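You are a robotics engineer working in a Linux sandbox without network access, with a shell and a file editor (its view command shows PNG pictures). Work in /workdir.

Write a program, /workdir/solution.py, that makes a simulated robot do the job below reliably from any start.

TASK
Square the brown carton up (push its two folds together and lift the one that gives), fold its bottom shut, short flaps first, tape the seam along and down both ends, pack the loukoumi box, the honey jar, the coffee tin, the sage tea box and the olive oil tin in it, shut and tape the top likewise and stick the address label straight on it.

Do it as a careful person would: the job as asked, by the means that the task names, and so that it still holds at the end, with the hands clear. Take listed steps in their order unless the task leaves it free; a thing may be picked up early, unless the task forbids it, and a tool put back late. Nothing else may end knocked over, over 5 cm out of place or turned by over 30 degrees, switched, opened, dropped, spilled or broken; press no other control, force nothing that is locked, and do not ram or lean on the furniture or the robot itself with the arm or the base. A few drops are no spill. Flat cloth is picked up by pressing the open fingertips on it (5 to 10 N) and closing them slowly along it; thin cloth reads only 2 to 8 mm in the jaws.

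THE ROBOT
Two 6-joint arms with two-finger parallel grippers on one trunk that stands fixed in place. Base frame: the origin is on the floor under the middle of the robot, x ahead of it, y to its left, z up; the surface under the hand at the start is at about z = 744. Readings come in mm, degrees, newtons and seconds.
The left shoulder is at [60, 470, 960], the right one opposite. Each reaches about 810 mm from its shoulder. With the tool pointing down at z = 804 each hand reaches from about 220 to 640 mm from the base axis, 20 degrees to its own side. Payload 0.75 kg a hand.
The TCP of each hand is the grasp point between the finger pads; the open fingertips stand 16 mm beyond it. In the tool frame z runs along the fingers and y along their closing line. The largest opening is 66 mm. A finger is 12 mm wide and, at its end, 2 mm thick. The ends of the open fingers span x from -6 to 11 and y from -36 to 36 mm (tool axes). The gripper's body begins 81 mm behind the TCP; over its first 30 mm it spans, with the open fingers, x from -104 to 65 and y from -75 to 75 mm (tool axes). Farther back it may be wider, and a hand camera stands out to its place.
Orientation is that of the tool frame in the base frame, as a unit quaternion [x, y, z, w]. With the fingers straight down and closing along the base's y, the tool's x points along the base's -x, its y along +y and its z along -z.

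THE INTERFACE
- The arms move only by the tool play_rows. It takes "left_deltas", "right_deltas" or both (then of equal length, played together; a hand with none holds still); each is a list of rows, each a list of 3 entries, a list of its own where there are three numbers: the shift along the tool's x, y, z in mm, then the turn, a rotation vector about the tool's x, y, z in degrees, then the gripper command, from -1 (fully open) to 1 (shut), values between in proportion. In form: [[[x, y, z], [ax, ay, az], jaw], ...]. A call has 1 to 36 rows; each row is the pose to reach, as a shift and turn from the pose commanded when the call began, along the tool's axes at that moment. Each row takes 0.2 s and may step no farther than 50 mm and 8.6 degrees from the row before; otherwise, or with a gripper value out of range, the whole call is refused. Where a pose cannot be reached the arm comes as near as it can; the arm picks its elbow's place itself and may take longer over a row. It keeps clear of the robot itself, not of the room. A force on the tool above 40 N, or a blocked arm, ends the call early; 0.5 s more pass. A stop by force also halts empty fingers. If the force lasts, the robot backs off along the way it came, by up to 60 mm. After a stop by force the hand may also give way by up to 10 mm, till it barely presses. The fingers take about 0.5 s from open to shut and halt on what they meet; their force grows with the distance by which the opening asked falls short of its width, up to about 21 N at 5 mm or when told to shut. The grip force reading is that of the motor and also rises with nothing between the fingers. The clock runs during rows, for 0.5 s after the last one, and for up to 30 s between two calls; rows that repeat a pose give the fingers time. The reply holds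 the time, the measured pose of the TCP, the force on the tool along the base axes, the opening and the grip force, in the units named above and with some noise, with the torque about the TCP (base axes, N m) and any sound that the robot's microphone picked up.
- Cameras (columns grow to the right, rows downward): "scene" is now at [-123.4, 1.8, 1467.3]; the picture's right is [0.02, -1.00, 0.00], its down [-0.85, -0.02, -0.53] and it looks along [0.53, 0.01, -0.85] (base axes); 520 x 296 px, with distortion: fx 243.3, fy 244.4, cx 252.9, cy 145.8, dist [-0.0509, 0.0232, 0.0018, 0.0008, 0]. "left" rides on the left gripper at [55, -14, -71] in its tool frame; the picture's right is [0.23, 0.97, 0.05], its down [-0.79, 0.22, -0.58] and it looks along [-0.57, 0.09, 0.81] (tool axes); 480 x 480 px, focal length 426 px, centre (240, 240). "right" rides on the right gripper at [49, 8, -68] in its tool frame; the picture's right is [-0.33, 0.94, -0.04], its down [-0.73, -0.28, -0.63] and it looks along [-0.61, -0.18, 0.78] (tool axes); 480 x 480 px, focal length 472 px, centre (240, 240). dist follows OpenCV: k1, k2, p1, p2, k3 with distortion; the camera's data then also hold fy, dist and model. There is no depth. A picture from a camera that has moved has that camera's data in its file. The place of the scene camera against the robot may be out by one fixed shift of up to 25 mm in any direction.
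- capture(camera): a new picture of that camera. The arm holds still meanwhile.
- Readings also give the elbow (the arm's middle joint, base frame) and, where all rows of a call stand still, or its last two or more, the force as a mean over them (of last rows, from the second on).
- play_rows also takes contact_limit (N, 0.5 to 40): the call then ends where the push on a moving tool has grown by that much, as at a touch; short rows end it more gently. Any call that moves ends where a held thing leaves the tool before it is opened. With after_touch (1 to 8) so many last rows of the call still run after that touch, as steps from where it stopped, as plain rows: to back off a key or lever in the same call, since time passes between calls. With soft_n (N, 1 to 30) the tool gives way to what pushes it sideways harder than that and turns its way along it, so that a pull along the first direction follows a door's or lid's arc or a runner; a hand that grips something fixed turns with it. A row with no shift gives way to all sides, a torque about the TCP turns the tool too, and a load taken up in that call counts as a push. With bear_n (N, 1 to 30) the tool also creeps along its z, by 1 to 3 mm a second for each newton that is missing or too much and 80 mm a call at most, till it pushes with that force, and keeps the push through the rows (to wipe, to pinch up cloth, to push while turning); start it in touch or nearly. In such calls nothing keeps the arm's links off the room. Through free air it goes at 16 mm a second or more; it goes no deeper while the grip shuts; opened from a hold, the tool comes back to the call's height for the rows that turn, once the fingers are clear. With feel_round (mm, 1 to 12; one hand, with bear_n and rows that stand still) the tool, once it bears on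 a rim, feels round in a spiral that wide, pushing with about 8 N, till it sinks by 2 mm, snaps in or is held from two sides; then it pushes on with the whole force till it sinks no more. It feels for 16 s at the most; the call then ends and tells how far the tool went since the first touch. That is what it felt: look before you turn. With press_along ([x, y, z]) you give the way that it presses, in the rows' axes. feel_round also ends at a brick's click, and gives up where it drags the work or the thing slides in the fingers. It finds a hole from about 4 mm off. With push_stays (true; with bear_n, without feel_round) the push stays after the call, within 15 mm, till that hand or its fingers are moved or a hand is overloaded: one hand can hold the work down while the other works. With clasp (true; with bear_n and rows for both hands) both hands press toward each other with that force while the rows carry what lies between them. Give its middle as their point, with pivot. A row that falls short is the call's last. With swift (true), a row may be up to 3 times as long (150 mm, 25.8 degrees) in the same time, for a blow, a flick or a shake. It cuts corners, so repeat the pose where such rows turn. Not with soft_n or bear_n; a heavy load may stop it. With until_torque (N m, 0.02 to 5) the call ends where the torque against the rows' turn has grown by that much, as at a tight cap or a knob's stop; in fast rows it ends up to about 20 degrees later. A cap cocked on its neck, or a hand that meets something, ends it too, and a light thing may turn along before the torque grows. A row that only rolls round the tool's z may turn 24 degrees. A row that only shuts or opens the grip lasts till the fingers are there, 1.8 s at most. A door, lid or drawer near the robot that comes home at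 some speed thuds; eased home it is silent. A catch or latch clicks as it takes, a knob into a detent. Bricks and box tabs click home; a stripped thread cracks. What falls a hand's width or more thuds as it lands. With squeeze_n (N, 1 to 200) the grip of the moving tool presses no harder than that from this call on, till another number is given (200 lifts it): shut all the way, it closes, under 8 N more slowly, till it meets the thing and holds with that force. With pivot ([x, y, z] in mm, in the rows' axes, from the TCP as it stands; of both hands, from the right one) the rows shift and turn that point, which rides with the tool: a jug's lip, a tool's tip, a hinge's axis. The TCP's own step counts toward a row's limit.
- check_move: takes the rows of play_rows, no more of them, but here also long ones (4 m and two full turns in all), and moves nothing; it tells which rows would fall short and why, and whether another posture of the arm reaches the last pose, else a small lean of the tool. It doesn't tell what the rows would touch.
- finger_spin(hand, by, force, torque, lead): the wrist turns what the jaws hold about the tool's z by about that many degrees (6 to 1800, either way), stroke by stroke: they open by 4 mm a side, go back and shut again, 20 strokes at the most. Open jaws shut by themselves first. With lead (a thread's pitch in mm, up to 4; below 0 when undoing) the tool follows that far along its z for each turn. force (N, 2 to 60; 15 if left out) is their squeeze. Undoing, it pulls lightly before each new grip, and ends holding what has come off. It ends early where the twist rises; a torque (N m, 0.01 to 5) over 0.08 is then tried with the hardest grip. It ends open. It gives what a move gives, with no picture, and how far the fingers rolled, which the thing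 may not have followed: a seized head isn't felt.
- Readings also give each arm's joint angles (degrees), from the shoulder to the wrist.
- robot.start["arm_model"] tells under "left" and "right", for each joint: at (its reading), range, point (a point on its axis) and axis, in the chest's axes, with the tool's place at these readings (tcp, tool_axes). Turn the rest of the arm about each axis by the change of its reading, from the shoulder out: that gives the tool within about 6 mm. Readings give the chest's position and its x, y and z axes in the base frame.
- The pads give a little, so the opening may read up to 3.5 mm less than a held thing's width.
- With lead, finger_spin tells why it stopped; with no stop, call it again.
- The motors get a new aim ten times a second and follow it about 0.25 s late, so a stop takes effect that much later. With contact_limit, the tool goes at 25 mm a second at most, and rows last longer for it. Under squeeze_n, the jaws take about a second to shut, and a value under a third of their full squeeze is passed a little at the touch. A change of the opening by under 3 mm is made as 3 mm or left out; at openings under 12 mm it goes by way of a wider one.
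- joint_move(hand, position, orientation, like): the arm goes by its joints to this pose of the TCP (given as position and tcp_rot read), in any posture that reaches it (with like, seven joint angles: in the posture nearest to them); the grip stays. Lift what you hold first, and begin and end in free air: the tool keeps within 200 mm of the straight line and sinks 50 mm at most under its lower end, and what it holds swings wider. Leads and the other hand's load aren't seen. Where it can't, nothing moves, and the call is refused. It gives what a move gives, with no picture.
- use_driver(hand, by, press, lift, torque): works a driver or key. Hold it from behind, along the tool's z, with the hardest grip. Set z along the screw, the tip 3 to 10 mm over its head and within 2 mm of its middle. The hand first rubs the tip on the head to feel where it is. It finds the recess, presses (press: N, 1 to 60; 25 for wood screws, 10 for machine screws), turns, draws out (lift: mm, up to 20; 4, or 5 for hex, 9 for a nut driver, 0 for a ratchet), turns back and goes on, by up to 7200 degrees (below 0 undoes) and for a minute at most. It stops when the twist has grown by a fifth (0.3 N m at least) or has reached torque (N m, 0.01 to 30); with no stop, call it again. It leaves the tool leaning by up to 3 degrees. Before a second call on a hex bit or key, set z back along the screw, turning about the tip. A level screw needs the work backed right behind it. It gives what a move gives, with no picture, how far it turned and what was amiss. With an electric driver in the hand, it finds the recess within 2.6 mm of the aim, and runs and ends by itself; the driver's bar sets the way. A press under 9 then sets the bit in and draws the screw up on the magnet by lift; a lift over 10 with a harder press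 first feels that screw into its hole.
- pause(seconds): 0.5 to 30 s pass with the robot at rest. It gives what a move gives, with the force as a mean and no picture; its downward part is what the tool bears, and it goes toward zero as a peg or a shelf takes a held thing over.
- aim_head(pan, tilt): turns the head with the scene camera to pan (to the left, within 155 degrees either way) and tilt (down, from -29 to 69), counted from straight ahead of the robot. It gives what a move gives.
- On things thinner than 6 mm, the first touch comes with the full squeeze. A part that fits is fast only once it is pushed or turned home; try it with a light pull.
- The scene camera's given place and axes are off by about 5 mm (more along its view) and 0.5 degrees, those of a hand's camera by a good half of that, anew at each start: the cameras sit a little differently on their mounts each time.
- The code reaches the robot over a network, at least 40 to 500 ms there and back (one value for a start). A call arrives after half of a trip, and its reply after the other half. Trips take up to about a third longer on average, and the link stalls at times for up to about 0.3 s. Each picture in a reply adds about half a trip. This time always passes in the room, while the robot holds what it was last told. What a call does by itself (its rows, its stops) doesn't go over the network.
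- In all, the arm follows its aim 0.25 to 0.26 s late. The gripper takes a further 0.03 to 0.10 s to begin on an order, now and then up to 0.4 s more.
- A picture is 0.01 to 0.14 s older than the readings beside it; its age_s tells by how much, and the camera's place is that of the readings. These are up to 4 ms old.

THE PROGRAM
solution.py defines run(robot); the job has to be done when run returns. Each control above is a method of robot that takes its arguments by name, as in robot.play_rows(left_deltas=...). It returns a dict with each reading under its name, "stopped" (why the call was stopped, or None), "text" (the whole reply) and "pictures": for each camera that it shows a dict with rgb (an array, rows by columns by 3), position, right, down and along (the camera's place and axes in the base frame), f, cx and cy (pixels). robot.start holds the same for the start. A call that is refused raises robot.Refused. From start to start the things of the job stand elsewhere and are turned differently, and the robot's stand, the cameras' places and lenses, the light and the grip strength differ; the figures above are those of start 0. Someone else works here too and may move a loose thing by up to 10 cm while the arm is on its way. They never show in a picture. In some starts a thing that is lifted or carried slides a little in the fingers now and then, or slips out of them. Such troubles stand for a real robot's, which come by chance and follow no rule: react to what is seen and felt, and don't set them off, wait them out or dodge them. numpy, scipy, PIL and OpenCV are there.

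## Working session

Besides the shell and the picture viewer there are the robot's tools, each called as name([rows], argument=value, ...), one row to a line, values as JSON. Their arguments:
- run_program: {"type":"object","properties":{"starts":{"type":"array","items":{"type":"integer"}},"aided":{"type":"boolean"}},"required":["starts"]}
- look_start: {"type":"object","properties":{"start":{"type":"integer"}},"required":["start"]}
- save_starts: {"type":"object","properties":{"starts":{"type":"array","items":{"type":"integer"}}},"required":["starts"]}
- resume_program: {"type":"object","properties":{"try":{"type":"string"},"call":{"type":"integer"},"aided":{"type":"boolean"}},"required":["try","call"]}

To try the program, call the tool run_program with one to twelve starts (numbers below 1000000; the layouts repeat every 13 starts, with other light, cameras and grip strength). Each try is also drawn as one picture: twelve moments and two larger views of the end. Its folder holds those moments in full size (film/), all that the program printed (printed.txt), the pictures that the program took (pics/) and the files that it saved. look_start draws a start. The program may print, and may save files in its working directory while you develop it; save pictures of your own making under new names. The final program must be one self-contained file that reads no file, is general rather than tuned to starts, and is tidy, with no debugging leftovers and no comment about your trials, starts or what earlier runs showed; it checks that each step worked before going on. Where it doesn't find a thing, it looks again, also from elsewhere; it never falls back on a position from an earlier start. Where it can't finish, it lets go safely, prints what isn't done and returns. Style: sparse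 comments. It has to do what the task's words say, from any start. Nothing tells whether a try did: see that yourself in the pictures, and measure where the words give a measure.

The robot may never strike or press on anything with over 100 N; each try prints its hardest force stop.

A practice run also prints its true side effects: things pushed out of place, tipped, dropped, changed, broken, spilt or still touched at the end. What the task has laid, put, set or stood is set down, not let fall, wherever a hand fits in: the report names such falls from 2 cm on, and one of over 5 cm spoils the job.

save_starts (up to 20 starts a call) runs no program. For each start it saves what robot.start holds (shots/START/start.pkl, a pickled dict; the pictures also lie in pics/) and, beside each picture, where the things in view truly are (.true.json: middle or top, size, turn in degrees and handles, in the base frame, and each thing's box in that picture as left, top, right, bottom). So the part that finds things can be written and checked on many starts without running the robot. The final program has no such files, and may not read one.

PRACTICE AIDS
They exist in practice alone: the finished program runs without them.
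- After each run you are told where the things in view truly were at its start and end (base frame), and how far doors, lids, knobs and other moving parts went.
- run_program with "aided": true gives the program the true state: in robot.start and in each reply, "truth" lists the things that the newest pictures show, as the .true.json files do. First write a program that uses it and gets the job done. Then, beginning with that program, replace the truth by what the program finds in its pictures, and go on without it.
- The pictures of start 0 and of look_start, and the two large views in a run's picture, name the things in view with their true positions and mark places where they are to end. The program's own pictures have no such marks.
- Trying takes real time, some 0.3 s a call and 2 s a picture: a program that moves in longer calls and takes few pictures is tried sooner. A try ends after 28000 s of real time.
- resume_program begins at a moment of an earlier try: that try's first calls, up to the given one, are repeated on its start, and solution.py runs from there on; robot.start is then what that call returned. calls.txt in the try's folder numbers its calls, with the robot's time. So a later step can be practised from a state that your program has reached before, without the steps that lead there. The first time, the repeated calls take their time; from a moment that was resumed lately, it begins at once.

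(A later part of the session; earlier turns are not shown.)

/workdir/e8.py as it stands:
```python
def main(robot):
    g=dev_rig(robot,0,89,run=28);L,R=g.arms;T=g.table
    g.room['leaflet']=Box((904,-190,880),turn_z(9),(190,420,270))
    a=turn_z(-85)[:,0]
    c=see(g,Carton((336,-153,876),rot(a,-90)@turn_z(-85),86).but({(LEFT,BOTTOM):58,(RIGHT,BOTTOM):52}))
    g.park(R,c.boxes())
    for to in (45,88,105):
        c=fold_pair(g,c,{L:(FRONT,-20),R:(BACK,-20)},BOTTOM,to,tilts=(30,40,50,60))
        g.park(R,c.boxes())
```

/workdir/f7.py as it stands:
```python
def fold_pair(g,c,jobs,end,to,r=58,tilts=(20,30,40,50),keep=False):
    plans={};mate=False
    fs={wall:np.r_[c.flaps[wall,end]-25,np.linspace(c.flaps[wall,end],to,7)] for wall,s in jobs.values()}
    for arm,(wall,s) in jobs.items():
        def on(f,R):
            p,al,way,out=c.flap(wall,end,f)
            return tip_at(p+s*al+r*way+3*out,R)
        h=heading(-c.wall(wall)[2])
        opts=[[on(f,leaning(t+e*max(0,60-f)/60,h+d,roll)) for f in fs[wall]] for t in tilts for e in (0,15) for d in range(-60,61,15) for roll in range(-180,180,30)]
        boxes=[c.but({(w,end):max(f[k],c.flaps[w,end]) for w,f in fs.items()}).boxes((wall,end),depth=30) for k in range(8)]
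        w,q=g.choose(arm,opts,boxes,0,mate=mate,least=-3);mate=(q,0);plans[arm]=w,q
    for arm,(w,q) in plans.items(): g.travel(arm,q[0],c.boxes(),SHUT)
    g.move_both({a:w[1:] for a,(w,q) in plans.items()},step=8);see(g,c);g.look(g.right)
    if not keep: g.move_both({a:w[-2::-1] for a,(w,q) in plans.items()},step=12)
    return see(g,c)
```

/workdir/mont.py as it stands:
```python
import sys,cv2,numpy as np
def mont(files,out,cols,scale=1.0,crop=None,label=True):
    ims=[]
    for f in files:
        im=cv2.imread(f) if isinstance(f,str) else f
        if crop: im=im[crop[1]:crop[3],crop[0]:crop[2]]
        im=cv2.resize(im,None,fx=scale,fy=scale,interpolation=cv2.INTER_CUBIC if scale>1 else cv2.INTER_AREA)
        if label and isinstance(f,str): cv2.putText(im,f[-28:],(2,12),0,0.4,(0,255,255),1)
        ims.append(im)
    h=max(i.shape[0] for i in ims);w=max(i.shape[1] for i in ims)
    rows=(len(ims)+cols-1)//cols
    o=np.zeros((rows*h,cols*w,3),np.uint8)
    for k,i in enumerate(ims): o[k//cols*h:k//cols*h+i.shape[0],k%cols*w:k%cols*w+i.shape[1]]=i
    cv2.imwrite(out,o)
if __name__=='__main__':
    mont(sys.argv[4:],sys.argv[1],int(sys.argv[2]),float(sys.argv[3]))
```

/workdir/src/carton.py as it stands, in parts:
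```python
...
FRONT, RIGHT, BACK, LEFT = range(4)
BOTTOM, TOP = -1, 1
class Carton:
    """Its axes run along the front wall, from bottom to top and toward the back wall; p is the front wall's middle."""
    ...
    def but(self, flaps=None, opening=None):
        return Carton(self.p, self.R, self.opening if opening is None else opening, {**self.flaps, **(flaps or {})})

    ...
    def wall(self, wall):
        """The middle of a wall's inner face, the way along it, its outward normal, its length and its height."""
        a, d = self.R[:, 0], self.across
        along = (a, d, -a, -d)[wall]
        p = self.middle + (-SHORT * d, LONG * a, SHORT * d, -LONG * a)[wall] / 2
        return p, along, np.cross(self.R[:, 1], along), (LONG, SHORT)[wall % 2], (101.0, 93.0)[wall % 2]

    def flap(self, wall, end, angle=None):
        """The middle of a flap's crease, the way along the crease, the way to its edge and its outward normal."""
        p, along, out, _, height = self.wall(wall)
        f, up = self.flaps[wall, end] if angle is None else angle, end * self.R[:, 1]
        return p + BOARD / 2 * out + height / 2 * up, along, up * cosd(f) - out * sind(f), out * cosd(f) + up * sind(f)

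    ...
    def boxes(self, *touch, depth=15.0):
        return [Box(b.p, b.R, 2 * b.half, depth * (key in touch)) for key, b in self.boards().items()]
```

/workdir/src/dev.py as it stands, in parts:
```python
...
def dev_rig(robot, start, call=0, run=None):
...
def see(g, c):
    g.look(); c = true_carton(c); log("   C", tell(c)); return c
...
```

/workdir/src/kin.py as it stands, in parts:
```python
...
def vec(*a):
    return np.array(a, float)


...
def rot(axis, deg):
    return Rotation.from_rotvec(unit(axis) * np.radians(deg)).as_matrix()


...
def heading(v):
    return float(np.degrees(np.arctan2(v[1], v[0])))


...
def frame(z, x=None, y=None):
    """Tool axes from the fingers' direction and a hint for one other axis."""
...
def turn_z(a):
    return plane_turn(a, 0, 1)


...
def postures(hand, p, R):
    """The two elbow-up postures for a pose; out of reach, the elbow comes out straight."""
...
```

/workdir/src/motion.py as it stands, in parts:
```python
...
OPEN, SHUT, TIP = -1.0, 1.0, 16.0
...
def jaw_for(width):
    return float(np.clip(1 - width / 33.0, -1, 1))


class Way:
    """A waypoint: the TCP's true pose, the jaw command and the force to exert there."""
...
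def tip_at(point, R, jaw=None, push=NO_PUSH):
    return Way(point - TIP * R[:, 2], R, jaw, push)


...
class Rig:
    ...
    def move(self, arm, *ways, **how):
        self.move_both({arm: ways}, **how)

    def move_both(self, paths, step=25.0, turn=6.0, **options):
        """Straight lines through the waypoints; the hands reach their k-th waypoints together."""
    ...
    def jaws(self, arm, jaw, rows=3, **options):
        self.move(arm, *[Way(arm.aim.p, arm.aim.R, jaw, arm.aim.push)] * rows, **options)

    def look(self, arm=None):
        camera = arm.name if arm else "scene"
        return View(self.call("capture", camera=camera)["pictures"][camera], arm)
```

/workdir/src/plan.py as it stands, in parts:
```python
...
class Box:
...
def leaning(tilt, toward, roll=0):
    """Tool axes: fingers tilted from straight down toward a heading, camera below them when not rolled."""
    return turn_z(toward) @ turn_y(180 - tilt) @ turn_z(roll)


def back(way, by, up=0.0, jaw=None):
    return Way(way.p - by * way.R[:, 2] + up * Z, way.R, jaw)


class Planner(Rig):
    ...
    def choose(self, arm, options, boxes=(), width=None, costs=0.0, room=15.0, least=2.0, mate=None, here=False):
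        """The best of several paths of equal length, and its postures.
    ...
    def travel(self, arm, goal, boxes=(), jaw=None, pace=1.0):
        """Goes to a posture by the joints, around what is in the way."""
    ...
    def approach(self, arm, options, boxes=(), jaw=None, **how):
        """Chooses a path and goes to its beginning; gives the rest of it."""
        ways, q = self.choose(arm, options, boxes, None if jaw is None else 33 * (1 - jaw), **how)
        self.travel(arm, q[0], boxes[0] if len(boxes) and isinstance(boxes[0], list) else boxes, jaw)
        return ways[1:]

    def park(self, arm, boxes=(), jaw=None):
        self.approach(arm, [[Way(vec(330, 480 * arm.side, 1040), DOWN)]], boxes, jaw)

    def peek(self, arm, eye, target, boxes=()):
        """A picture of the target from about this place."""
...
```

```bash
cd /workdir && sed -i 's/range(-60,61,15)/range(-105,106,15)/; s/depth=30/depth=40/' f7.py && ./mk f7.py e8.py && python3 dry.py 28 89; grep chose /tmp/dry/log.txt
```

```text
['98 r p [ 532. -177.  986.] e [ 2.6 -1.4 -5.4] [-0.2  0.1 -0.3] q [ 22.  42.  45.  30.  92. 121.] F [11.  5. -0.] w 0.0', '100 r p [ 330. -481. 1036.] e [ 0.4 -1.2 -4.3] [-0.9 -0.1  0.1] q [ -2. -17. 112.  -0.  85.  -4.] F [11.  5. -0.] w 0.0'] Traceback (most recent call last):
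    main(robot)
    c=fold_pair(g,c,{L:(FRONT,-20),R:(BACK,-20)},BOTTOM,to,tilts=(30,40,50,60))
    w,q=g.choose(arm,opts,boxes,0,mate=mate,least=-3);mate=(q,0);plans[arm]=w,q
    t = time.time(); w, q = _choose(self, arm, options, *a, **k)
    raise Trouble(f"no room for the {arm.name} hand ({nearest:.0f} mm)")
<run_path>.Trouble: no room for the left hand (-4 mm)


   chose r of 1 score -1.4 gap 176.5 tilt 0 toward -180 [ -2. -17. 111.   0.  85.  -2.] 0.0s
   chose l of 1440 score -1.3 gap 16.4 tilt 50 toward -25 [ 73.  45.  50. -43.  56. -57.] 0.0s
   chose r of 1440 score -9.5 gap 8.8 tilt 30 toward 110 [ 24.  25.  74.  30.  80. 119.] 0.2s
   chose r of 1 score -1.3 gap 176.5 tilt 0 toward -180 [ -2. -17. 111.   0.  85.  -2.] 0.0s
```

```bash
cd /workdir && sed -i 's/c=fold_pair(g,c,{L:(FRONT/c=fold_pair(g,c.but({(LEFT,BOTTOM):100,(RIGHT,BOTTOM):100}),{L:(FRONT/; s/(45,88,105)/(45,88,100)/' e8.py && ./mk f7.py e8.py && python3 dry.py 28 89; grep chose /tmp/dry/log.txt
```

```text
dry ok
   chose r of 1 score -1.4 gap 176.5 tilt 0 toward -180 [ -2. -17. 111.   0.  85.  -2.] 0.0s
   chose l of 1440 score -1.3 gap 14.8 tilt 50 toward -40 [  69.   38.   63.  -36.   40. -131.] 0.0s
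   chose r of 1440 score -9.5 gap 8.8 tilt 30 toward 110 [ 24.  25.  74.  30.  80. 119.] 0.2s
   chose r of 1 score -1.3 gap 176.5 tilt 0 toward -180 [ -2. -17. 111.   0.  85.  -2.] 0.0s
   chose l of 1440 score -0.8 gap 14.8 tilt 50 toward -40 [  67.   41.   64.  -39.   35. -128.] 0.0s
   chose r of 1440 score -9.6 gap 8.8 tilt 30 toward 110 [ 25.  24.  84.  32.  72. 115.] 0.2s
   chose r of 1 score -1.3 gap 176.5 tilt 0 toward -180 [ -2. -17. 111.   0.  85.  -2.] 0.0s
   chose l of 1440 score -3.4 gap 13.0 tilt 40 toward -40 [  66.   46.   52.  -23.   48. -144.] 0.1s
   chose r of 1440 score -9.6 gap 8.8 tilt 30 toward 110 [ 25.  24.  85.  32.  71. 114.] 0.2s
   chose r of 1 score -1.3 gap 176.5 tilt 0 toward -180 [ -2. -17. 111.   0.  85.  -2.] 0.0s
```

resume_program(try="028_start0", call=89, aided=true)

```text
start 0: the program ran to its end; ended at 199 s after 14 calls; force stops 1, the hardest at 40 N; side effects: gift carton front bottom is still touched; gift carton back bottom is still touched; picture: runs/029_start0/film.png
truly, at the start (base frame, mm): loukoumi box middle [358.0, 102.0, 761.0], turned 27.0 degrees; brown carton inside top [418.0, -147.0, 828.0], turned -81.0 degrees; honey jar middle [561.0, 271.0, 775.0], turned -93.0 degrees; coffee tin middle [426.0, 236.0, 782.0], turned 5.0 degrees; sage tea box middle [335.0, 230.0, 779.0], turned -167.0 degrees; olive oil tin middle [671.0, 144.0, 782.0], turned -80.0 degrees; address label middle [486.0, 102.0, 819.0], turned -76.0 degrees; brown carton left bottom flap middle [370.0, -115.0, 753.0], turned to 0.0 degrees (shut 90.0, open 0.0); brown carton front bottom flap middle [372.0, -155.0, 746.0], turned to 0.0 degrees (shut 90.0, open 0.0); label feeder middle [511.0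, 108.0, 782.0], turned -76.0 degrees; brown carton left wall middle [456.0, -101.0, 753.0], turned to 2.0 degrees (shut 90.0, open 0.0); brown carton back bottom flap middle [398.0, -313.0, 756.0], turned to 0.0 degrees (shut 90.0, open 0.0); brown carton left top flap middle [542.0, -87.0, 753.0], turned to 0.0 degrees (shut 90.0, open 0.0); brown carton back wall middle [488.0, -298.0, 756.0], turned to 178.0 degrees (shut 90.0, open 0.0); brown carton front top flap middle [552.0, -126.0, 746.0], turned to 0.0 degrees (shut 90.0, open 0.0); brown carton back top flap middle [578.0, -284.0, 756.0], turned to 0.0 degrees (shut 90.0, open 0.0)
truly, at the end (base frame, mm): brown carton middle [351.0, -107.0, 876.0], turned -119.0 degrees; loukoumi box middle [358.0, 102.0, 761.0], turned 27.0 degrees; honey jar middle [561.0, 271.0, 775.0], turned -93.0 degrees; coffee tin middle [426.0, 236.0, 782.0], turned 5.0 degrees; sage tea box middle [335.0, 230.0, 779.0], turned -167.0 degrees; olive oil tin middle [671.0, 144.0, 782.0], turned -80.0 degrees; address label middle [486.0, 102.0, 819.0], turned -76.0 degrees; brown carton front bottom flap middle [353.0, -108.0, 967.0], turned to 3.0 degrees (shut 90.0, open 0.0); brown carton back bottom flap middle [491.0, -186.0, 967.0], turned to 3.3 degrees (shut 90.0, open 0.0); brown carton right bottom flap middle [379.0, -225.0, 948.0], turned to 52.1 degrees (shut 90.0, open 0.0); brown carton back wall middle [493.0, -187.0, 876.0], turned to 90.6 degrees (shut 90.0, open 0.0); brown carton left bottom flap middle [466.0, -67.0, 950.0], turned to 48.5 degrees (shut 90.0, open 0.0); brown carton right wall middle [363.0, -253.0, 876.0], turned to 89.4 degrees (shut 90.0, open 0.0); brown carton front top flap middle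 [350.0, -106.0, 784.0], turned to -1.3 degrees (shut 90.0, open 0.0); brown carton right top flap middle [363.0, -253.0, 788.0], turned to -0.0 degrees (shut 90.0, open 0.0); label feeder middle [511.0, 108.0, 782.0], turned -76.0 degrees
truly, parts that move: brown carton left bottom flap turns from 90 (shut) to 0 (open) degrees: 0 at the start, 0 to 96.6 on the way, 48.5 at the end; brown carton front bottom flap turns from 90 (shut) to 0 (open) degrees: 0 at the start, -2.9 to 3.7 on the way, 3 at the end; brown carton left wall turns from 90 (shut) to 0 (open) degrees: 2 at the start, 2 to 89.8 on the way, 89.8 at the end; brown carton back bottom flap turns from 90 (shut) to 0 (open) degrees: 0 at the start, -3 to 3.9 on the way, 3.3 at the end; brown carton left top flap turns from 90 (shut) to 0 (open) degrees: 0 at the start, 0 to 0 on the way, 0 at the end; brown carton back wall turns from 90 (shut) to 0 (open) degrees: 178 at the start, 90.2 to 178 on the way, 90.6 at the end; brown carton front top flap turns from 90 (shut) to 0 (open) degrees: 0 at the start, -1.3 to 2.8 on the way, -1.3 at the end; brown carton back top flap turns from 90 (shut) to 0 (open) degrees: 0 at the start, -0.2 to 1.8 on the way, 1.8 at the end
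```

```bash
cd /workdir && ./lg | grep -v -e pic -e chose; python3 sheet.py last lrs 1 999 5 0.5
```

```text
 C mid [415 -145 876] yaw -83 up [-0.0, -1.0, -0.0] open 86 B[-2, 52, -2, 58] T[0, 0, 0, 0]
91 r p [334 -473 1039] e [-2 -0.3 0.6] [-0.1 0 0 ] q [-1 -16 111 1 85 -10] F [7 -0 3] w 0.0
92 r p [329 -480 1041] e [-0.6 0.1 0.8] [0.1 0.2 -0 ] q [-2 -17 111 1 86 -5] F [8 0 2] w 0.0
93 l p [290 -128 986] e [1 0.8 1.2] [-0.2 0.2 0.1] q [82 41 61 -61 59 -61] F [0 -2 2] w 0.0
94 r p [531 -164 993] e [0.7 -0.7 1.8] [-0.2 -0.1 0.2] q [23 45 38 31 96 121] F [-19 -8 -4] w 0.0
95 l p [309 -142 979] e [-47.3 -21.2 1.6] [-0.6 0.5 -4.4] q [79 42 60 -60 53 -64] F [-11 -0 4] w 0.0
95 r p [486 -195 998] e [22.9 -22.6 14.6] [0.6 -2.6 -4.3] q [22 26 70 30 81 116] F [26 4 10] w 0.0
 C mid [409 -144 876] yaw -109 up [0.0, -1.0, 0.0] open 90 B[4, 52, 4, 49] T[3, 0, 0, 0]
98 l p [288 -128 990] e [-1.2 0.9 4.4] [-0.4 -0.1 -0.1] q [82 40 61 -62 60 -61] F [1 -4 3] w 0.0
98 r p [530 -164 993] e [-0.7 -0.3 1.9] [-0.3 0 -0.2] q [23 44 39 30 96 122] F [-17 -7 -5] w 0.0
 C mid [419 -125 876] yaw -104 up [0.0, -1.0, -0.0] open 87 B[0, 52, 0, 49] T[1, 0, 0, 0]
100 r p [328 -480 1040] e [-1.6 0.1 -0.1] [-0 -0.1 0.1] q [-2 -17 112 1 85 -5] F [7 0 3] w 0.0
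101 l p [313 -68 990] e [1.8 -0.1 0 ] [-0.1 -0.1 0 ] q [70 25 77 -24 45 -47] F [5 -15 1] w 0.0
102 r p [520 -181 993] e [-0.7 0.6 1.4] [0.1 -0 0.1] q [22 36 54 31 87 -118] F [-14 -5 -4] w 0.0
103 !! ['stops so far: 1, the hardest at 40 N', 'stopped in row 16 (right hand): the force on the tool passed its limit at 40 N (the readings are from after the stop); the commanded pose is now the measured one']
103 l p [336 -112 968] e [-57.8 -23.3 24.2] [-1 1.5 -3.8] q [68 36 63 -16 46 -57] F [2 -4 -2] w 0.0
103 r p [493 -213 999] e [54.6 -51.7 54.1] [2.1 -6.2 -9.1] q [20 20 80 31 70 -120] F [-4 -2 -2] w 0.0
Traceback (most recent call last):
<run_path>.Trouble: the arm was stopped: stopped in row 16 (right hand): the force on the tool passed its limit at 40 N (the readings are from after the stop); the commanded pose is now the measured one

4
```

View /workdir/v/a.png

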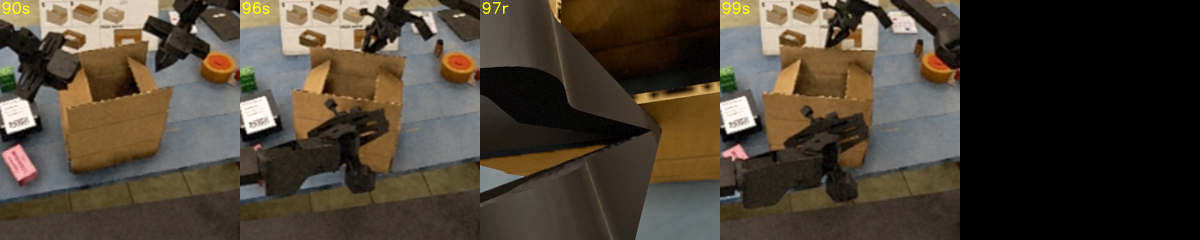

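```bash
cd /workdir && cat > e8.py <<'E'
def main(robot):
    g=dev_rig(robot,0,105,run=28);L,R=g.arms;T=g.table
    g.room['leaflet']=Box((904,-190,880),turn_z(9),(190,420,270))
    a=turn_z(-85)[:,0]
    c=see(g,Carton((336,-153,876),rot(a,-90)@turn_z(-85),86).but({(LEFT,BOTTOM):58,(RIGHT,BOTTOM):135}))
    g.park(L,c.boxes())
    h=heading(c.R[:,0])
    def on(wall,f,r=58,o=3):
        p,al,way,out=c.flap(wall,BOTTOM,f)
        return tip_at(p+r*way+o*out,RR)
    RR=leaning(0,h+180,0)
    g.approach(R,[[back(on(LEFT,40),20)]],c.boxes(),SHUT)
    for to in (115,122,129,136,143):
        g.move(R,*[on(LEFT,f) for f in (45,70,90,to)],step=8);see(g,c)
        g.move(R,*[on(LEFT,f) for f in (90,70,45)],step=8);c=see(g,c)
    g.move(R,back(R.aim,30));g.peek(R,c.middle+vec(-30,-30,330),c.middle,c.boxes())
E
./mk f7.py e8.py && python3 dry.py 28 105; grep chose /tmp/dry/log.txt
```

```text
dry ok
   chose l of 1 score -1.4 gap 200.7 tilt 0 toward -180 [ -2. -17. 111.   0.  85.  -2.] 0.0s
   chose r of 1 score -4.4 gap 31.6 tilt 0 toward 95 [ 49.  39.  41.   0. 100. -46.] 0.0s
   chose r of 270 score -0.8 gap 105.8 tilt 38 toward -46 [ 57.  19.  60. -39. 107. -91.] 0.0s
```

resume_program(try="028_start0", call=105, aided=true)

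```text
start 0: the program ran to its end; ended at 260 s after 28 calls; force stops 0; side effects: none; picture: runs/030_start0/film.png
truly, at the start (base frame, mm): loukoumi box middle [358.0, 102.0, 761.0], turned 27.0 degrees; brown carton inside top [418.0, -147.0, 828.0], turned -81.0 degrees; honey jar middle [561.0, 271.0, 775.0], turned -93.0 degrees; coffee tin middle [426.0, 236.0, 782.0], turned 5.0 degrees; sage tea box middle [335.0, 230.0, 779.0], turned -167.0 degrees; olive oil tin middle [671.0, 144.0, 782.0], turned -80.0 degrees; address label middle [486.0, 102.0, 819.0], turned -76.0 degrees; brown carton left bottom flap middle [370.0, -115.0, 753.0], turned to 0.0 degrees (shut 90.0, open 0.0); brown carton front bottom flap middle [372.0, -155.0, 746.0], turned to 0.0 degrees (shut 90.0, open 0.0); label feeder middle [511.0, 108.0, 782.0], turned -76.0 degrees; brown carton left wall middle [456.0, -101.0, 753.0], turned to 2.0 degrees (shut 90.0, open 0.0); brown carton back bottom flap middle [398.0, -313.0, 756.0], turned to 0.0 degrees (shut 90.0, open 0.0); brown carton left top flap middle [542.0, -87.0, 753.0], turned to 0.0 degrees (shut 90.0, open 0.0); brown carton back wall middle [488.0, -298.0, 756.0], turned to 178.0 degrees (shut 90.0, open 0.0); brown carton front top flap middle [552.0, -126.0, 746.0], turned to 0.0 degrees (shut 90.0, open 0.0); brown carton back top flap middle [578.0, -284.0, 756.0], turned to 0.0 degrees (shut 90.0, open 0.0)
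truly, at the end (base frame, mm): brown carton middle [335.0, -129.0, 876.0], turned -85.0 degrees; loukoumi box middle [358.0, 102.0, 761.0], turned 27.0 degrees; brown carton inside top [416.0, -122.0, 920.0], turned -85.0 degrees; honey jar middle [561.0, 271.0, 775.0], turned -93.0 degrees; coffee tin middle [426.0, 236.0, 782.0], turned 5.0 degrees; sage tea box middle [335.0, 230.0, 779.0], turned -167.0 degrees; olive oil tin middle [671.0, 144.0, 782.0], turned -80.0 degrees; address label middle [486.0, 102.0, 819.0], turned -76.0 degrees; brown carton front bottom flap middle [334.0, -129.0, 967.0], turned to -1.4 degrees (shut 90.0, open 0.0); brown carton back bottom flap middle [500.0, -123.0, 967.0], turned to -1.3 degrees (shut 90.0, open 0.0); brown carton right bottom flap middle [425.0, -209.0, 935.0], turned to 72.7 degrees (shut 90.0, open 0.0); brown carton left bottom flap middle [408.0, -40.0, 902.0], turned to 120.9 degrees (shut 90.0, open 0.0); brown carton right wall middle [427.0, -248.0, 876.0], turned to 87.2 degrees (shut 90.0, open 0.0); brown carton back wall middle [499.0, -123.0, 876.0], turned to 92.8 degrees (shut 90.0, open 0.0); brown carton left wall middle [407.0, -5.0, 876.0], turned to 87.2 degrees (shut 90.0, open 0.0); brown carton front top flap middle [336.0, -129.0, 784.0], turned to 0.8 degrees (shut 90.0, open 0.0)
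truly, parts that move: brown carton left bottom flap turns from 90 (shut) to 0 (open) degrees: 0 at the start, 0 to 135.7 on the way, 120.9 at the end; brown carton front bottom flap turns from 90 (shut) to 0 (open) degrees: 0 at the start, -1.5 to 0 on the way, -1.4 at the end; brown carton left wall turns from 90 (shut) to 0 (open) degrees: 2 at the start, 2 to 87.6 on the way, 87.2 at the end; brown carton back bottom flap turns from 90 (shut) to 0 (open) degrees: 0 at the start, -1.5 to 0 on the way, -1.3 at the end; brown carton left top flap turns from 90 (shut) to 0 (open) degrees: 0 at the start, 0 to 0 on the way, 0 at the end; brown carton back wall turns from 90 (shut) to 0 (open) degrees: 178 at the start, 92.4 to 178 on the way, 92.8 at the end; brown carton front top flap turns from 90 (shut) to 0 (open) degrees: 0 at the start, 0 to 0.9 on the way, 0.8 at the end; brown carton back top flap turns from 90 (shut) to 0 (open) degrees: 0 at the start, 0 to 0 on the way, 0 at the end
```

```bash
cd /workdir && ./lg | grep -v -e pic -e chose; python3 sheet.py last lr 1 999 5 1
```

```text
 C mid [418 -155 876] yaw -83 up [0.0, -1.0, -0.0] open 87 B[-1, 135, -1, 54] T[0, 0, 0, 0]
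107 l p [408 397 1043] e [0.9 -0.6 -0.7] [0.1 0 0.1] q [10 -5 99 3 81 -30] F [11 -2 2] w 0.0
108 l p [330 480 1040] e [-0.3 0.5 0.1] [0.2 -0 -0.1] q [-3 -17 112 0 87 1] F [8 0 2] w 0.0
109 r p [421 -116 1031] e [-0 -0.4 0.8] [-0.1 0.3 0.2] q [47 31 51 -4 98 -15] F [-8 -9 -4] w 0.0
110 r p [405 -69 1006] e [-1.1 -0.6 1 ] [0.1 0 -0.1] q [49 38 43 1 99 -50] F [-12 -14 -7] w 0.0
111 r p [407 -86 922] e [-0.4 1.4 5.2] [0.6 -0.1 -0.1] q [48 35 65 1 80 -51] F [2 2 8] w 0.0
 C mid [418 -156 876] yaw -84 up [0.0, -1.0, 0.0] open 87 B[-1, 73, -1, 112] T[1, 0, 0, 0]
113 r p [406 -73 983] e [0.2 -0.4 1.5] [0.2 0.1 -0.1] q [49 37 50 1 93 -50] F [-11 -12 -5] w 0.0
 C mid [419 -155 876] yaw -83 up [0.0, -1.0, 0.0] open 87 B[-2, 73, -1, 76] T[1, 0, 0, 0]
115 r p [408 -83 914] e [-0.3 1.9 4.2] [0.7 -0.2 0.1] q [48 36 65 1 79 -51] F [1 2 7] w 0.0
 C mid [419 -153 876] yaw -84 up [0.0, -1.0, 0.0] open 88 B[-2, 73, -1, 121] T[1, 0, 0, 0]
117 r p [407 -72 982] e [-0.9 0.6 0.9] [0.3 0.1 -0 ] q [49 37 50 1 93 -50] F [-11 -13 -4] w 0.0
 C mid [420 -151 876] yaw -83 up [0.0, -1.0, 0.0] open 87 B[-2, 73, -1, 76] T[1, 0, 0, 0]
119 r p [408 -76 910] e [-0.6 0.9 5.6] [0.8 -0.2 -0.2] q [49 37 64 1 79 -50] F [1 1 7] w 0.0
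 C mid [419 -149 876] yaw -84 up [0.0, -1.0, 0.0] open 87 B[-1, 73, -1, 126] T[1, 0, 0, 0]
121 r p [408 -69 983] e [-0.1 -0.4 1.5] [0.2 0.1 -0.1] q [49 38 48 1 94 -50] F [-12 -14 -4] w 0.0
 C mid [419 -147 876] yaw -83 up [0.0, -1.0, 0.0] open 88 B[-2, 73, -1, 90] T[1, 0, 0, 0]
123 r p [408 -68 902] e [0 0.4 3.3] [0.5 -0.2 0 ] q [49 39 61 1 79 -50] F [-1 -1 6] w 0.0
 C mid [419 -144 876] yaw -84 up [0.0, -1.0, 0.0] open 87 B[-2, 73, -1, 135] T[1, 0, 0, 0]
125 r p [406 -65 983] e [-1.7 -0.7 1.5] [0.3 0.2 0 ] q [50 38 47 1 95 -50] F [-11 -13 -5] w 0.0
 C mid [419 -139 876] yaw -84 up [0.0, -1.0, 0.0] open 88 B[-2, 73, -1, 98] T[1, 0, 0, 0]
127 r p [409 -54 898] e [0.3 0.8 4.4] [0.6 -0.1 -0.5] q [50 42 57 1 81 -49] F [-9 -11 2] w 0.0
 C mid [417 -128 876] yaw -85 up [0.0, -1.0, 0.0] open 87 B[-1, 73, -1, 136] T[1, 0, 0, 0]
129 r p [408 -57 982] e [-0.7 -0.3 0.9] [0.2 0.1 -0.2] q [50 41 42 1 97 -49] F [-12 -15 -5] w 0.0
 C mid [417 -126 876] yaw -85 up [0.0, -1.0, 0.0] open 87 B[-1, 73, -1, 121] T[1, 0, 0, 0]
131 r p [409 -56 1012] e [-0.3 0.5 1.2] [0.2 -0 -0.2] q [50 44 31 1 105 -49] F [-12 -15 -6] w 0.0
132 r p [391 -157 1123] e [-0.4 -0.4 0.7] [-0 0.2 -0.1] q [59 25 51 -39 111 -94] F [9 16 5] w 65.7
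1
```

View /workdir/v/a.png

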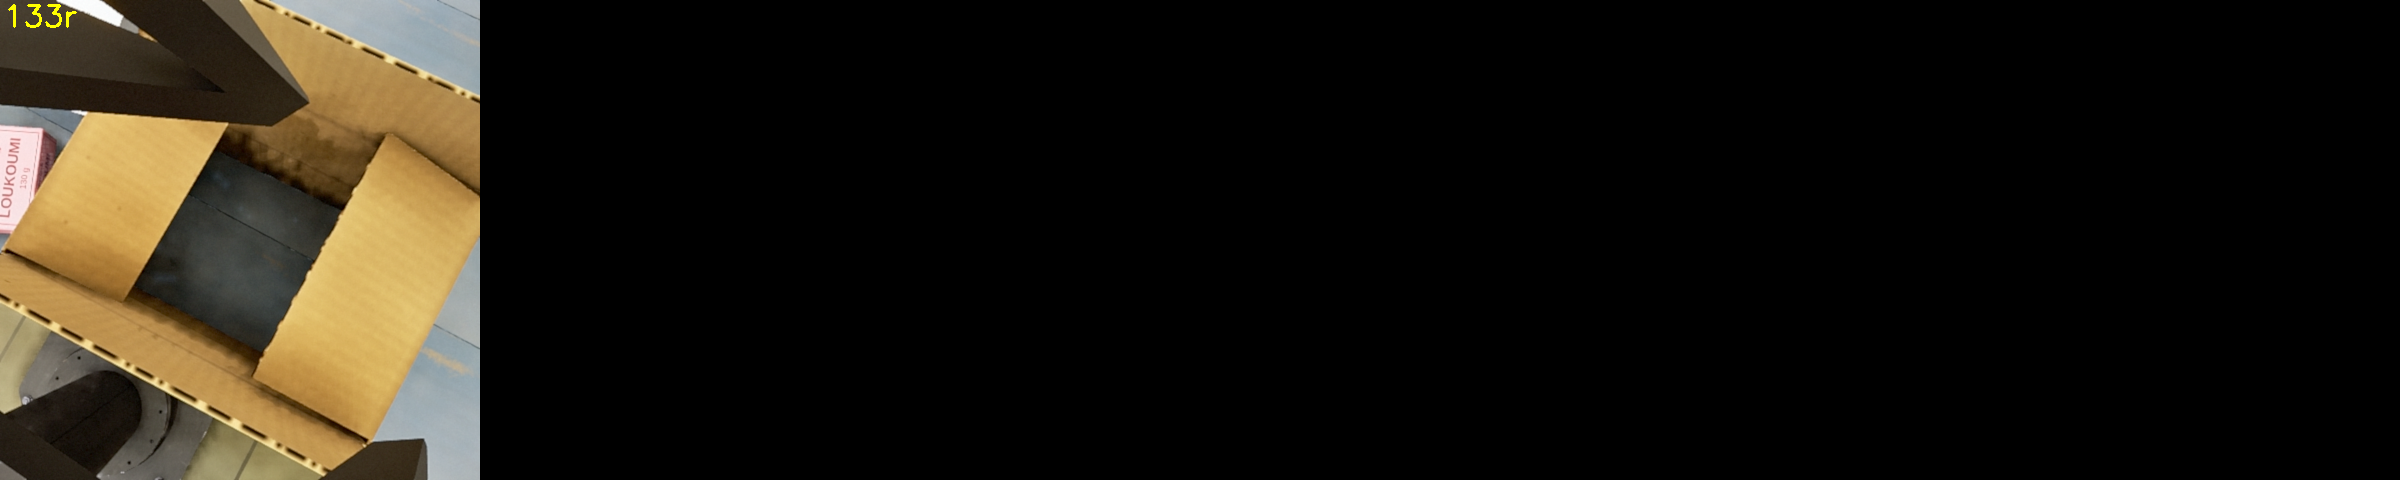

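```bash
cd /workdir && cat > f7.py <<'E'
def push_plan(g,arm,c,wall,end,to,r=58,ss=(0,),tilts=(10,20,30,40,50,60),mate=None,lead=25,least=-3):
    f0=c.flaps[wall,end];fs=np.r_[f0-lead,np.linspace(f0,to,7)]
    def on(f,R,s):
        p,al,way,out=c.flap(wall,end,f)
        return tip_at(p+s*al+r*way+3*out,R)
    h=heading(-c.wall(wall)[2])
    opts=[[on(f,leaning(t,h+d,roll),s) for f in fs] for t in tilts for s in ss for d in range(-105,106,15) for roll in range(-180,180,30)]
    boxes=[c.but({(wall,end):max(f,f0)}).boxes((wall,end),depth=40) for f in fs]
    return g.choose(arm,opts,boxes,0,mate=mate,least=least)
def about(w,p,axis,deg,**k):
    M=rot(axis,deg);return Way(p+M@(w.p-p),M@w.R,**k)
def setup(robot,call,run):
    g=dev_rig(robot,0,call,run=run)
    g.room['leaflet']=Box((904,-190,880),turn_z(9),(190,420,270))
    a=turn_z(-85)[:,0]
    return g,g.left,g.right,see(g,Carton((336,-153,876),rot(a,-90)@turn_z(-85),86).but({(LEFT,BOTTOM):88,(RIGHT,BOTTOM):88}))
E
cat > e8.py <<'E'
def main(robot):
    g,L,R,c=setup(robot,89,28)
    g.park(L,c.boxes())
    p,al,way,out=c.flap(FRONT,BOTTOM);ax=np.cross(way,out)
    opts=[[back(w,60),back(w,30),w]+[about(w,p,ax,k,push=-3*Z) for k in (0,20,40,60,80)] for s in (0,) for h in range(-50,51,10) for y in (1,-1) for w in [tip_at(p+s*al+50*way,frame(rot(out,h)@-way,y=y*out))]]
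    ws=g.approach(R,opts,[c.boxes()]+[[]]*7,jaw_for(40))
    g.move(R,*ws[:2],step=12);g.jaws(R,SHUT);g.move(R,*ws[2:]);see(g,c)
    g.move(R,ws[-2],ws[-3],Way(ws[-3].p,ws[-3].R));g.jaws(R,jaw_for(40));g.move(R,back(R.aim,60));g.park(R,c.boxes());c=see(g,c)
    a,n=c.R[:,0],c.R[:,2];top=c.middle+48.5*Z
    def B(z,off=45,tilt=47): return tip_at(top+76*a-off*n+z*Z,leaning(tilt,heading(a),180))
    ws=g.approach(L,[[B(110,20),B(70,45),B(30),B(0)]],[c.boxes(),[],[],[]],SHUT)
    g.move(L,*ws[:2],step=10);see(g,c)
    g.move(L,B(-5),step=6);c=see(g,c)
    g.peek(R,top+vec(-40,-230,160),top,c.boxes())
E
./mk f7.py e8.py && python3 dry.py 28 89; grep chose /tmp/dry/log.txt
```

```text
['99 r p [ 255. -133. 1023.] e [1.3 0.7 3.8] [ 1.5  0.6 -0. ] q [ 80.   9.  96. -41.  88.  -3.] F [11.  5. -0.] w 40.0', '100 r p [ 330. -480. 1036.] e [ 0.4  0.5 -4.3] [-0.4 -0.2 -0.5] q [ -2. -17. 112.   0.  85.  -4.] F [11.  5. -0.] w 40.0'] Traceback (most recent call last):
    main(robot)
    ws=g.approach(L,[[B(110,20),B(70,45),B(30),B(0)]],[c.boxes(),[],[],[]],SHUT)
    ways, q = self.choose(arm, options, boxes, None if jaw is None else 33 * (1 - jaw), **how)
    t = time.time(); w, q = _choose(self, arm, options, *a, **k)
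    raise Trouble(f"no room for the {arm.name} hand ({nearest:.0f} mm)")
<run_path>.Trouble: no room for the left hand (-inf mm)


   chose l of 1 score -0.8 gap 200.7 tilt 0 toward -180 [ -2. -17. 111.   0.  85.  -2.] 0.0s
   chose r of 22 score -2.8 gap 30.6 tilt 81 toward -15 [ 87.  25. 116. -75.  90.  49.] 0.0s
   chose r of 1 score -0.8 gap 176.5 tilt 0 toward -180 [ -2. -17. 111.   0.  85.  -2.] 0.0s
```

```bash
cd /workdir && python3 -c "
from off import *
for h in (-68,-83,-98):
  for z in (110,0):
    w=tip_at(vec(415,-145,924+z)+76*turn_z(-83)[:,0]-45*turn_z(7)[:,0],leaning(47,h,180));print(h,postures('left',w.p,w.R).round().tolist())
for h in (82,97,112):
  for z in (110,0):
    w=tip_at(vec(415,-145,924+z)-76*turn_z(-83)[:,0]-45*turn_z(7)[:,0],leaning(47,h,180));print(h,postures('right',w.p,w.R).round().tolist())
print(leaning(47,0,180).round(2))
"
```

```text
-68 [[65.0, 59.0, 11.0, 3.0, 63.0, 176.0], [65.0, 59.0, 11.0, -177.0, -63.0, -4.0]]
-68 [[65.0, 68.0, 11.0, 3.0, 53.0, 176.0], [65.0, 68.0, 11.0, -177.0, -53.0, -4.0]]
-83 [[61.0, 59.0, 11.0, 18.0, 66.0, 157.0], [61.0, 59.0, 11.0, -162.0, -66.0, -23.0]]
-83 [[61.0, 68.0, 11.0, 19.0, 57.0, 154.0], [61.0, 68.0, 11.0, -161.0, -57.0, -26.0]]
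-98 [[58.0, 60.0, 11.0, 30.0, 72.0, 140.0], [58.0, 60.0, 11.0, -150.0, -72.0, -40.0]]
-98 [[58.0, 69.0, 11.0, 32.0, 64.0, 135.0], [58.0, 69.0, 11.0, -148.0, -64.0, -45.0]]
82 [[41.0, 3.0, 101.0, 43.0, 46.0, 116.0], [41.0, 3.0, 101.0, -137.0, -46.0, -64.0]]
82 [[41.0, 12.0, 113.0, 63.0, 33.0, 91.0], [41.0, 12.0, 113.0, -117.0, -33.0, -89.0]]
97 [[37.0, 9.0, 94.0, 47.0, 60.0, 101.0], [37.0, 9.0, 94.0, -133.0, -60.0, -79.0]]
97 [[37.0, 17.0, 105.0, 59.0, 48.0, 82.0], [37.0, 17.0, 105.0, -121.0, -48.0, -98.0]]
112 [[35.0, 16.0, 83.0, 48.0, 74.0, 92.0], [35.0, 16.0, 83.0, -132.0, -74.0, -88.0]]
112 [[35.0, 23.0, 95.0, 54.0, 63.0, 76.0], [35.0, 23.0, 95.0, -126.0, -63.0, -104.0]]
[[ 0.7  0.   0.7]
 [ 0.  -1.   0. ]
 [ 0.7  0.  -0.7]]
```

```bash
cd /workdir && cat > e8.py <<'E'
def main(robot):
    g,L,R,c=setup(robot,89,28)
    g.park(R,c.boxes())
    p,al,way,out=c.flap(FRONT,BOTTOM)
    opts=[[back(w,60),back(w,30),w] for s in (-40,-60) for h in range(-60,61,10) for y in (1,-1) for w in [tip_at(p+s*al+50*way,frame(rot(out,h)@-way,y=y*out))]]
    g.move(L,*g.approach(L,opts,[c.boxes(),[],[]],jaw_for(30)),step=12);g.jaws(L,SHUT)
    a,n=c.R[:,0],c.R[:,2]
    def on(f):
        p,al,way,out=c.flap(BACK,BOTTOM,f);return tip_at(p+58*way-3*out,leaning(30,heading(n)+30,90))
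    ws=g.approach(R,[[on(f) for f in (25,0,-20,-40,-60,-80)]],[c.boxes()]+[[]]*5,SHUT)
    g.move(R,*ws,step=8);see(g,c);g.move(R,*ws[::-1],on(20),back(on(20),50));g.jaws(L,jaw_for(30));g.move(L,back(L.aim,60));g.park(L,c.boxes());c=see(g,c)
    a,n=c.R[:,0],c.R[:,2];top=c.middle+48.5*Z
    def B(z,off=45,tilt=47): return tip_at(top-76*a+off*n+z*Z,leaning(tilt,heading(-a),180))
    ws=g.approach(R,[[B(110,20),B(70,35),B(30),B(0)]],[c.boxes(),[],[],[]],SHUT)
    g.move(R,*ws[:2],step=10);see(g,c)
    g.move(R,B(-5),step=6);c=see(g,c)
    g.peek(L,top+vec(-140,130,200),top,c.boxes())
E
./mk f7.py e8.py && python3 dry.py 28 89; grep chose /tmp/dry/log.txt
```

```text
dry ok
   chose r of 1 score -1.4 gap 176.5 tilt 0 toward -180 [ -2. -17. 111.   0.  85.  -2.] 0.0s
   chose l of 52 score -0.7 gap 22.0 tilt 30 toward -85 [ 60.  36.  55.  14.  62. -28.] 0.0s
   chose r of 1 score -1.2 gap 21.9 tilt 30 toward 35 [33. 27. 76.  1. 46. 87.] 0.0s
   chose l of 1 score -0.6 gap 200.7 tilt 0 toward -180 [ -2. -17. 111.   0.  85.  -2.] 0.0s
   chose r of 1 score -1.2 gap 52.7 tilt 47 toward 95 [30. 29. 85. 53. 56. 88.] 0.0s
   chose l of 270 score -1.7 gap 39.3 tilt 79 toward -49 [ 71.  16. 102.  56. -26. 115.] 0.0s
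```

resume_program(try="028_start0", call=89, aided=true)

```text
start 0: the program ran to its end; ended at 201 s after 21 calls; force stops 0; side effects: gift carton left bottom is still touched; gift carton back bottom is still touched; gift carton right bottom is still touched; picture: runs/031_start0/film.png
truly, at the start (base frame, mm): loukoumi box middle [358.0, 102.0, 761.0], turned 27.0 degrees; brown carton inside top [418.0, -147.0, 828.0], turned -81.0 degrees; honey jar middle [561.0, 271.0, 775.0], turned -93.0 degrees; coffee tin middle [426.0, 236.0, 782.0], turned 5.0 degrees; sage tea box middle [335.0, 230.0, 779.0], turned -167.0 degrees; olive oil tin middle [671.0, 144.0, 782.0], turned -80.0 degrees; address label middle [486.0, 102.0, 819.0], turned -76.0 degrees; brown carton left bottom flap middle [370.0, -115.0, 753.0], turned to 0.0 degrees (shut 90.0, open 0.0); brown carton front bottom flap middle [372.0, -155.0, 746.0], turned to 0.0 degrees (shut 90.0, open 0.0); label feeder middle [511.0, 108.0, 782.0], turned -76.0 degrees; brown carton left wall middle [456.0, -101.0, 753.0], turned to 2.0 degrees (shut 90.0, open 0.0); brown carton back bottom flap middle [398.0, -313.0, 756.0], turned to 0.0 degrees (shut 90.0, open 0.0); brown carton left top flap middle [542.0, -87.0, 753.0], turned to 0.0 degrees (shut 90.0, open 0.0); brown carton back wall middle [488.0, -298.0, 756.0], turned to 178.0 degrees (shut 90.0, open 0.0); brown carton front top flap middle [552.0, -126.0, 746.0], turned to 0.0 degrees (shut 90.0, open 0.0); brown carton back top flap middle [578.0, -284.0, 756.0], turned to 0.0 degrees (shut 90.0, open 0.0)
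truly, at the end (base frame, mm): brown carton middle [345.0, -153.0, 876.0], turned -80.0 degrees; loukoumi box middle [358.0, 102.0, 761.0], turned 27.0 degrees; brown carton inside top [425.0, -139.0, 920.0], turned -80.0 degrees; honey jar middle [561.0, 271.0, 775.0], turned -93.0 degrees; sage tea box middle [335.0, 230.0, 779.0], turned -167.0 degrees; olive oil tin middle [671.0, 144.0, 782.0], turned -80.0 degrees; address label middle [486.0, 102.0, 819.0], turned -76.0 degrees; brown carton left bottom flap middle [410.0, -58.0, 943.0], turned to 58.9 degrees (shut 90.0, open 0.0); brown carton back bottom flap middle [508.0, -134.0, 967.0], turned to -1.1 degrees (shut 90.0, open 0.0); brown carton left wall middle [405.0, -23.0, 876.0], turned to 86.8 degrees (shut 90.0, open 0.0); brown carton back wall middle [507.0, -134.0, 875.0], turned to 93.2 degrees (shut 90.0, open 0.0); brown carton front bottom flap middle [344.0, -153.0, 967.0], turned to -1.5 degrees (shut 90.0, open 0.0); brown carton right bottom flap middle [442.0, -227.0, 940.0], turned to 63.9 degrees (shut 90.0, open 0.0); brown carton left top flap middle [405.0, -24.0, 788.0], turned to 0.0 degrees (shut 90.0, open 0.0); brown carton back top flap middle [503.0, -135.0, 784.0], turned to 6.3 degrees (shut 90.0, open 0.0); brown carton right wall middle [447.0, -264.0, 876.0], turned to 86.8 degrees (shut 90.0, open 0.0)
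truly, parts that move: brown carton left bottom flap turns from 90 (shut) to 0 (open) degrees: 0 at the start, 0 to 58.9 on the way, 58.9 at the end; brown carton front bottom flap turns from 90 (shut) to 0 (open) degrees: 0 at the start, -7.4 to 0 on the way, -1.5 at the end; brown carton left wall turns from 90 (shut) to 0 (open) degrees: 2 at the start, 2 to 86.8 on the way, 86.8 at the end; brown carton back bottom flap turns from 90 (shut) to 0 (open) degrees: 0 at the start, -6.2 to 0 on the way, -1.1 at the end; brown carton left top flap turns from 90 (shut) to 0 (open) degrees: 0 at the start, 0 to 0 on the way, 0 at the end; brown carton back wall turns from 90 (shut) to 0 (open) degrees: 178 at the start, 93.2 to 178 on the way, 93.2 at the end; brown carton front top flap turns from 90 (shut) to 0 (open) degrees: 0 at the start, 0 to 1.4 on the way, 1.2 at the end; brown carton back top flap turns from 90 (shut) to 0 (open) degrees: 0 at the start, 0 to 6.3 on the way, 6.3 at the end
```

```bash
cd /workdir && ./lg | grep -v -e pic -e chose; python3 sheet.py last lrs 91 999 5 0.6
```

```text
 C mid [415 -146 876] yaw -83 up [0.0, -1.0, -0.0] open 86 B[-2, 52, -2, 58] T[0, 0, 0, 0]
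91 r p [335 -473 1040] e [-1 -0.3 0.8] [-0.2 0.1 0.3] q [-1 -16 110 1 85 -10] F [8 -0 2] w 0.0
92 r p [329 -481 1041] e [-0.6 -0.7 0.6] [0.1 0.3 0.2] q [-2 -17 111 1 86 -5] F [8 0 3] w 0.0
93 l p [316 -54 1043] e [-1.3 -0.2 0.6] [0.1 0 0.1] q [60 26 61 11 66 -21] F [-8 14 -6] w 30.0
94 l p [323 -83 991] e [0.6 0.6 1.2] [-0.1 -0.1 0.1] q [61 33 60 11 60 -21] F [-7 13 -3] w 30.0
95 l p [324 -85 992] e [1.6 -1.2 1.8] [-0.4 -0.5 0 ] q [61 33 59 11 60 -21] F [-1 5 -0] w 2.7
96 r p [462 -149 991] e [-1.2 -0.5 -0.4] [0 0.1 0.1] q [39 13 92 -0 46 89] F [1 2 3] w 0.0
97 r p [534 -123 957] e [-11.8 14.9 4.1] [0.4 0.4 1.6] q [36 28 74 4 48 83] F [-16 -9 3] w 0.0
 C mid [457 -122 876] yaw -74 up [0.0, -1.0, -0.01] open 83 B[-7, 52, -6, 58] T[1, 0, 0, 0]
99 r p [446 -163 1036] e [-1.7 -0.3 -0.9] [-0.3 0.2 -0.3] q [39 7 90 -1 53 90] F [4 3 -4] w 0.0
100 l p [324 -86 993] e [1.1 -2.4 2.3] [-0.7 -0.6 0 ] q [61 33 59 11 60 -21] F [-6 8 -1] w 29.6
101 l p [318 -52 1043] e [0.9 1.3 0.7] [0 -0.1 0.1] q [60 26 62 11 66 -21] F [9 -16 2] w 29.6
102 l p [331 480 1040] e [0.7 0.2 0.3] [0.4 0.1 0.1] q [-3 -17 112 0 87 2] F [9 1 2] w 29.6
 C mid [418 -143 876] yaw -80 up [0.0, -1.0, 0.0] open 86 B[-2, 52, -2, 58] T[1, 0, 0, 0]
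104 r p [425 -77 1046] e [-1.2 -0.6 0.3] [-0.3 -0 0 ] q [33 21 75 47 69 99] F [-10 -6 -3] w 0.0
105 r p [451 -73 970] e [0 -0.2 5.1] [0.4 -0.1 -0.1] q [31 29 78 51 63 89] F [2 -0 7] w 0.0
 C mid [418 -143 876] yaw -80 up [0.0, -1.0, 0.0] open 86 B[-2, 57, -2, 57] T[1, 0, 0, 0]
107 r p [460 -70 968] e [8.9 2.1 38.1] [3.3 -4.6 0.4] q [31 29 79 54 59 82] F [2 0 29] w 0.0
 C mid [426 -144 876] yaw -80 up [0.0, -1.0, -0.0] open 87 B[-2, 64, -1, 58] T[1, 0, 0, 0]
109 l p [319 -55 1054] e [-0.2 0.3 -0.3] [-0.1 0.2 -0.1] q [70 14 104 54 -24 121] F [1 -2 4] w 65.7
5
```

View /workdir/v/a.png

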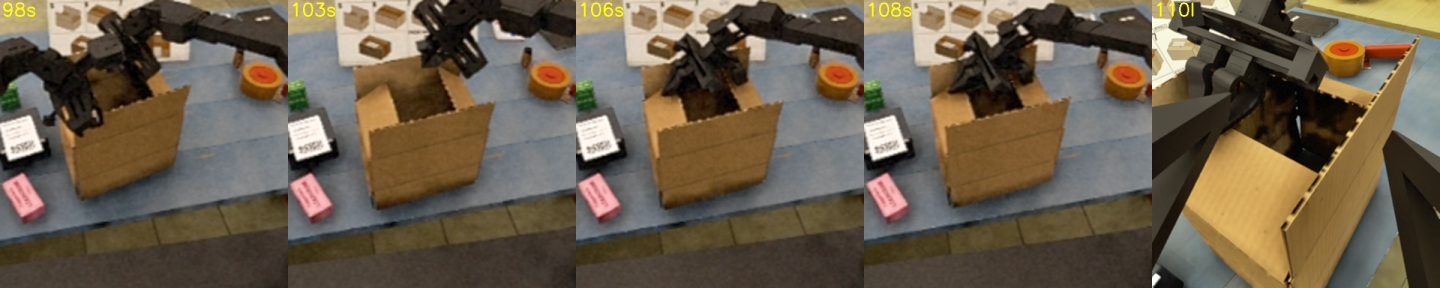

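```bash
cd /workdir && cat > e8.py <<'E'
def main(robot):
    g,L,R,c=setup(robot,72,27)
    a,n=c.R[:,0],c.R[:,2]
    def on(wall,f,s,r):
        p,al,way,out=c.flap(wall,BOTTOM,f);return p+(80-s)*c.across+r*way+2*out
    def straddle(point,RR,gap,push=0):
        return tip_at(point+gap/2*RR[:,1]*np.sign(RR[:,1]@n),RR,jaw_for(gap),-push*Z)
    RR=leaning(35,heading(-a),0);RL=leaning(45,heading(a),0)
    fr=(-25,0,15,30,45,60,75,92);fl=(15,25,35,45,55,65,78,92)
    wr=g.approach(R,[[straddle(on(RIGHT,f,40,45),RR,66,4*(f>50)) for f in fr]],[c.boxes()]+[[]]*7,OPEN)
    wl=g.approach(L,[[tip_at(on(LEFT,f,85,50),RL,push=-4*(f>50)*Z) for f in fl]],[c.boxes()]+[[]]*7,SHUT)
    g.move_both({L:wl,R:wr},step=8);c=see(g,c);g.look(L)
    pt=on(RIGHT,92,40,45)
    for rho,gap,f in ((25,55,6),(45,40,8),(45,30,10),(45,22,12)):
        g.move(R,straddle(pt,rot(a,rho)@RR,gap,f),turn=4);c=see(g,c)
    g.look(L)
    g.move(L,*wl[::-1]);c=see(g,c)
    g.move(R,straddle(pt,R.aim.R,35,0));g.move(R,back(R.aim,70));c=see(g,c);g.look(L)
    w,q=push_plan(g,L,c,BACK,BOTTOM,90,ss=(70,50),lead=20);g.travel(L,q[0],c.boxes());g.move(L,*w[1:],step=8);c=see(g,c)
E
./mk f7.py e8.py && python3 dry.py 27 72; grep chose /tmp/dry/log.txt; python3 -c "
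from off import *
a=turn_z(-85)[:,0];print(rot(a,45)@Z)"
```

```text
['81 r p [ 468. -236.  937.] e [-3.4 -0.2 -9.3] [-0.3  1.3 -0. ] q [  20.    7.  123.   90.   24. -170.] F [9. 0. 4.] w 40.0', '83 r p [ 464. -237.  930.] e [ -4.2  -0.8 -12.9] [-0.6  1.7 -0. ] q [  20.    7.  125.   92.   24. -172.] F [9. 0. 4.] w 30.0'] Traceback (most recent call last):
    main(robot)
    g.move(R,straddle(pt,rot(a,rho)@RR,gap,f),turn=4);c=see(g,c)
    self.move_both({arm: ways}, **how)
    raise Trouble(f"out of the {arm.name} hand's reach")
<run_path>.Trouble: out of the right hand's reach


   chose r of 1 score -1.4 gap 29.7 tilt 35 toward 95 [ 15.  26.  85.  38.  68. -94.] 0.0s
   chose l of 1 score -1.0 gap 41.1 tilt 45 toward -85 [ 50.  37.  70.  39.  40. -57.] 0.0s
[-0.7 -0.1  0.7]
```

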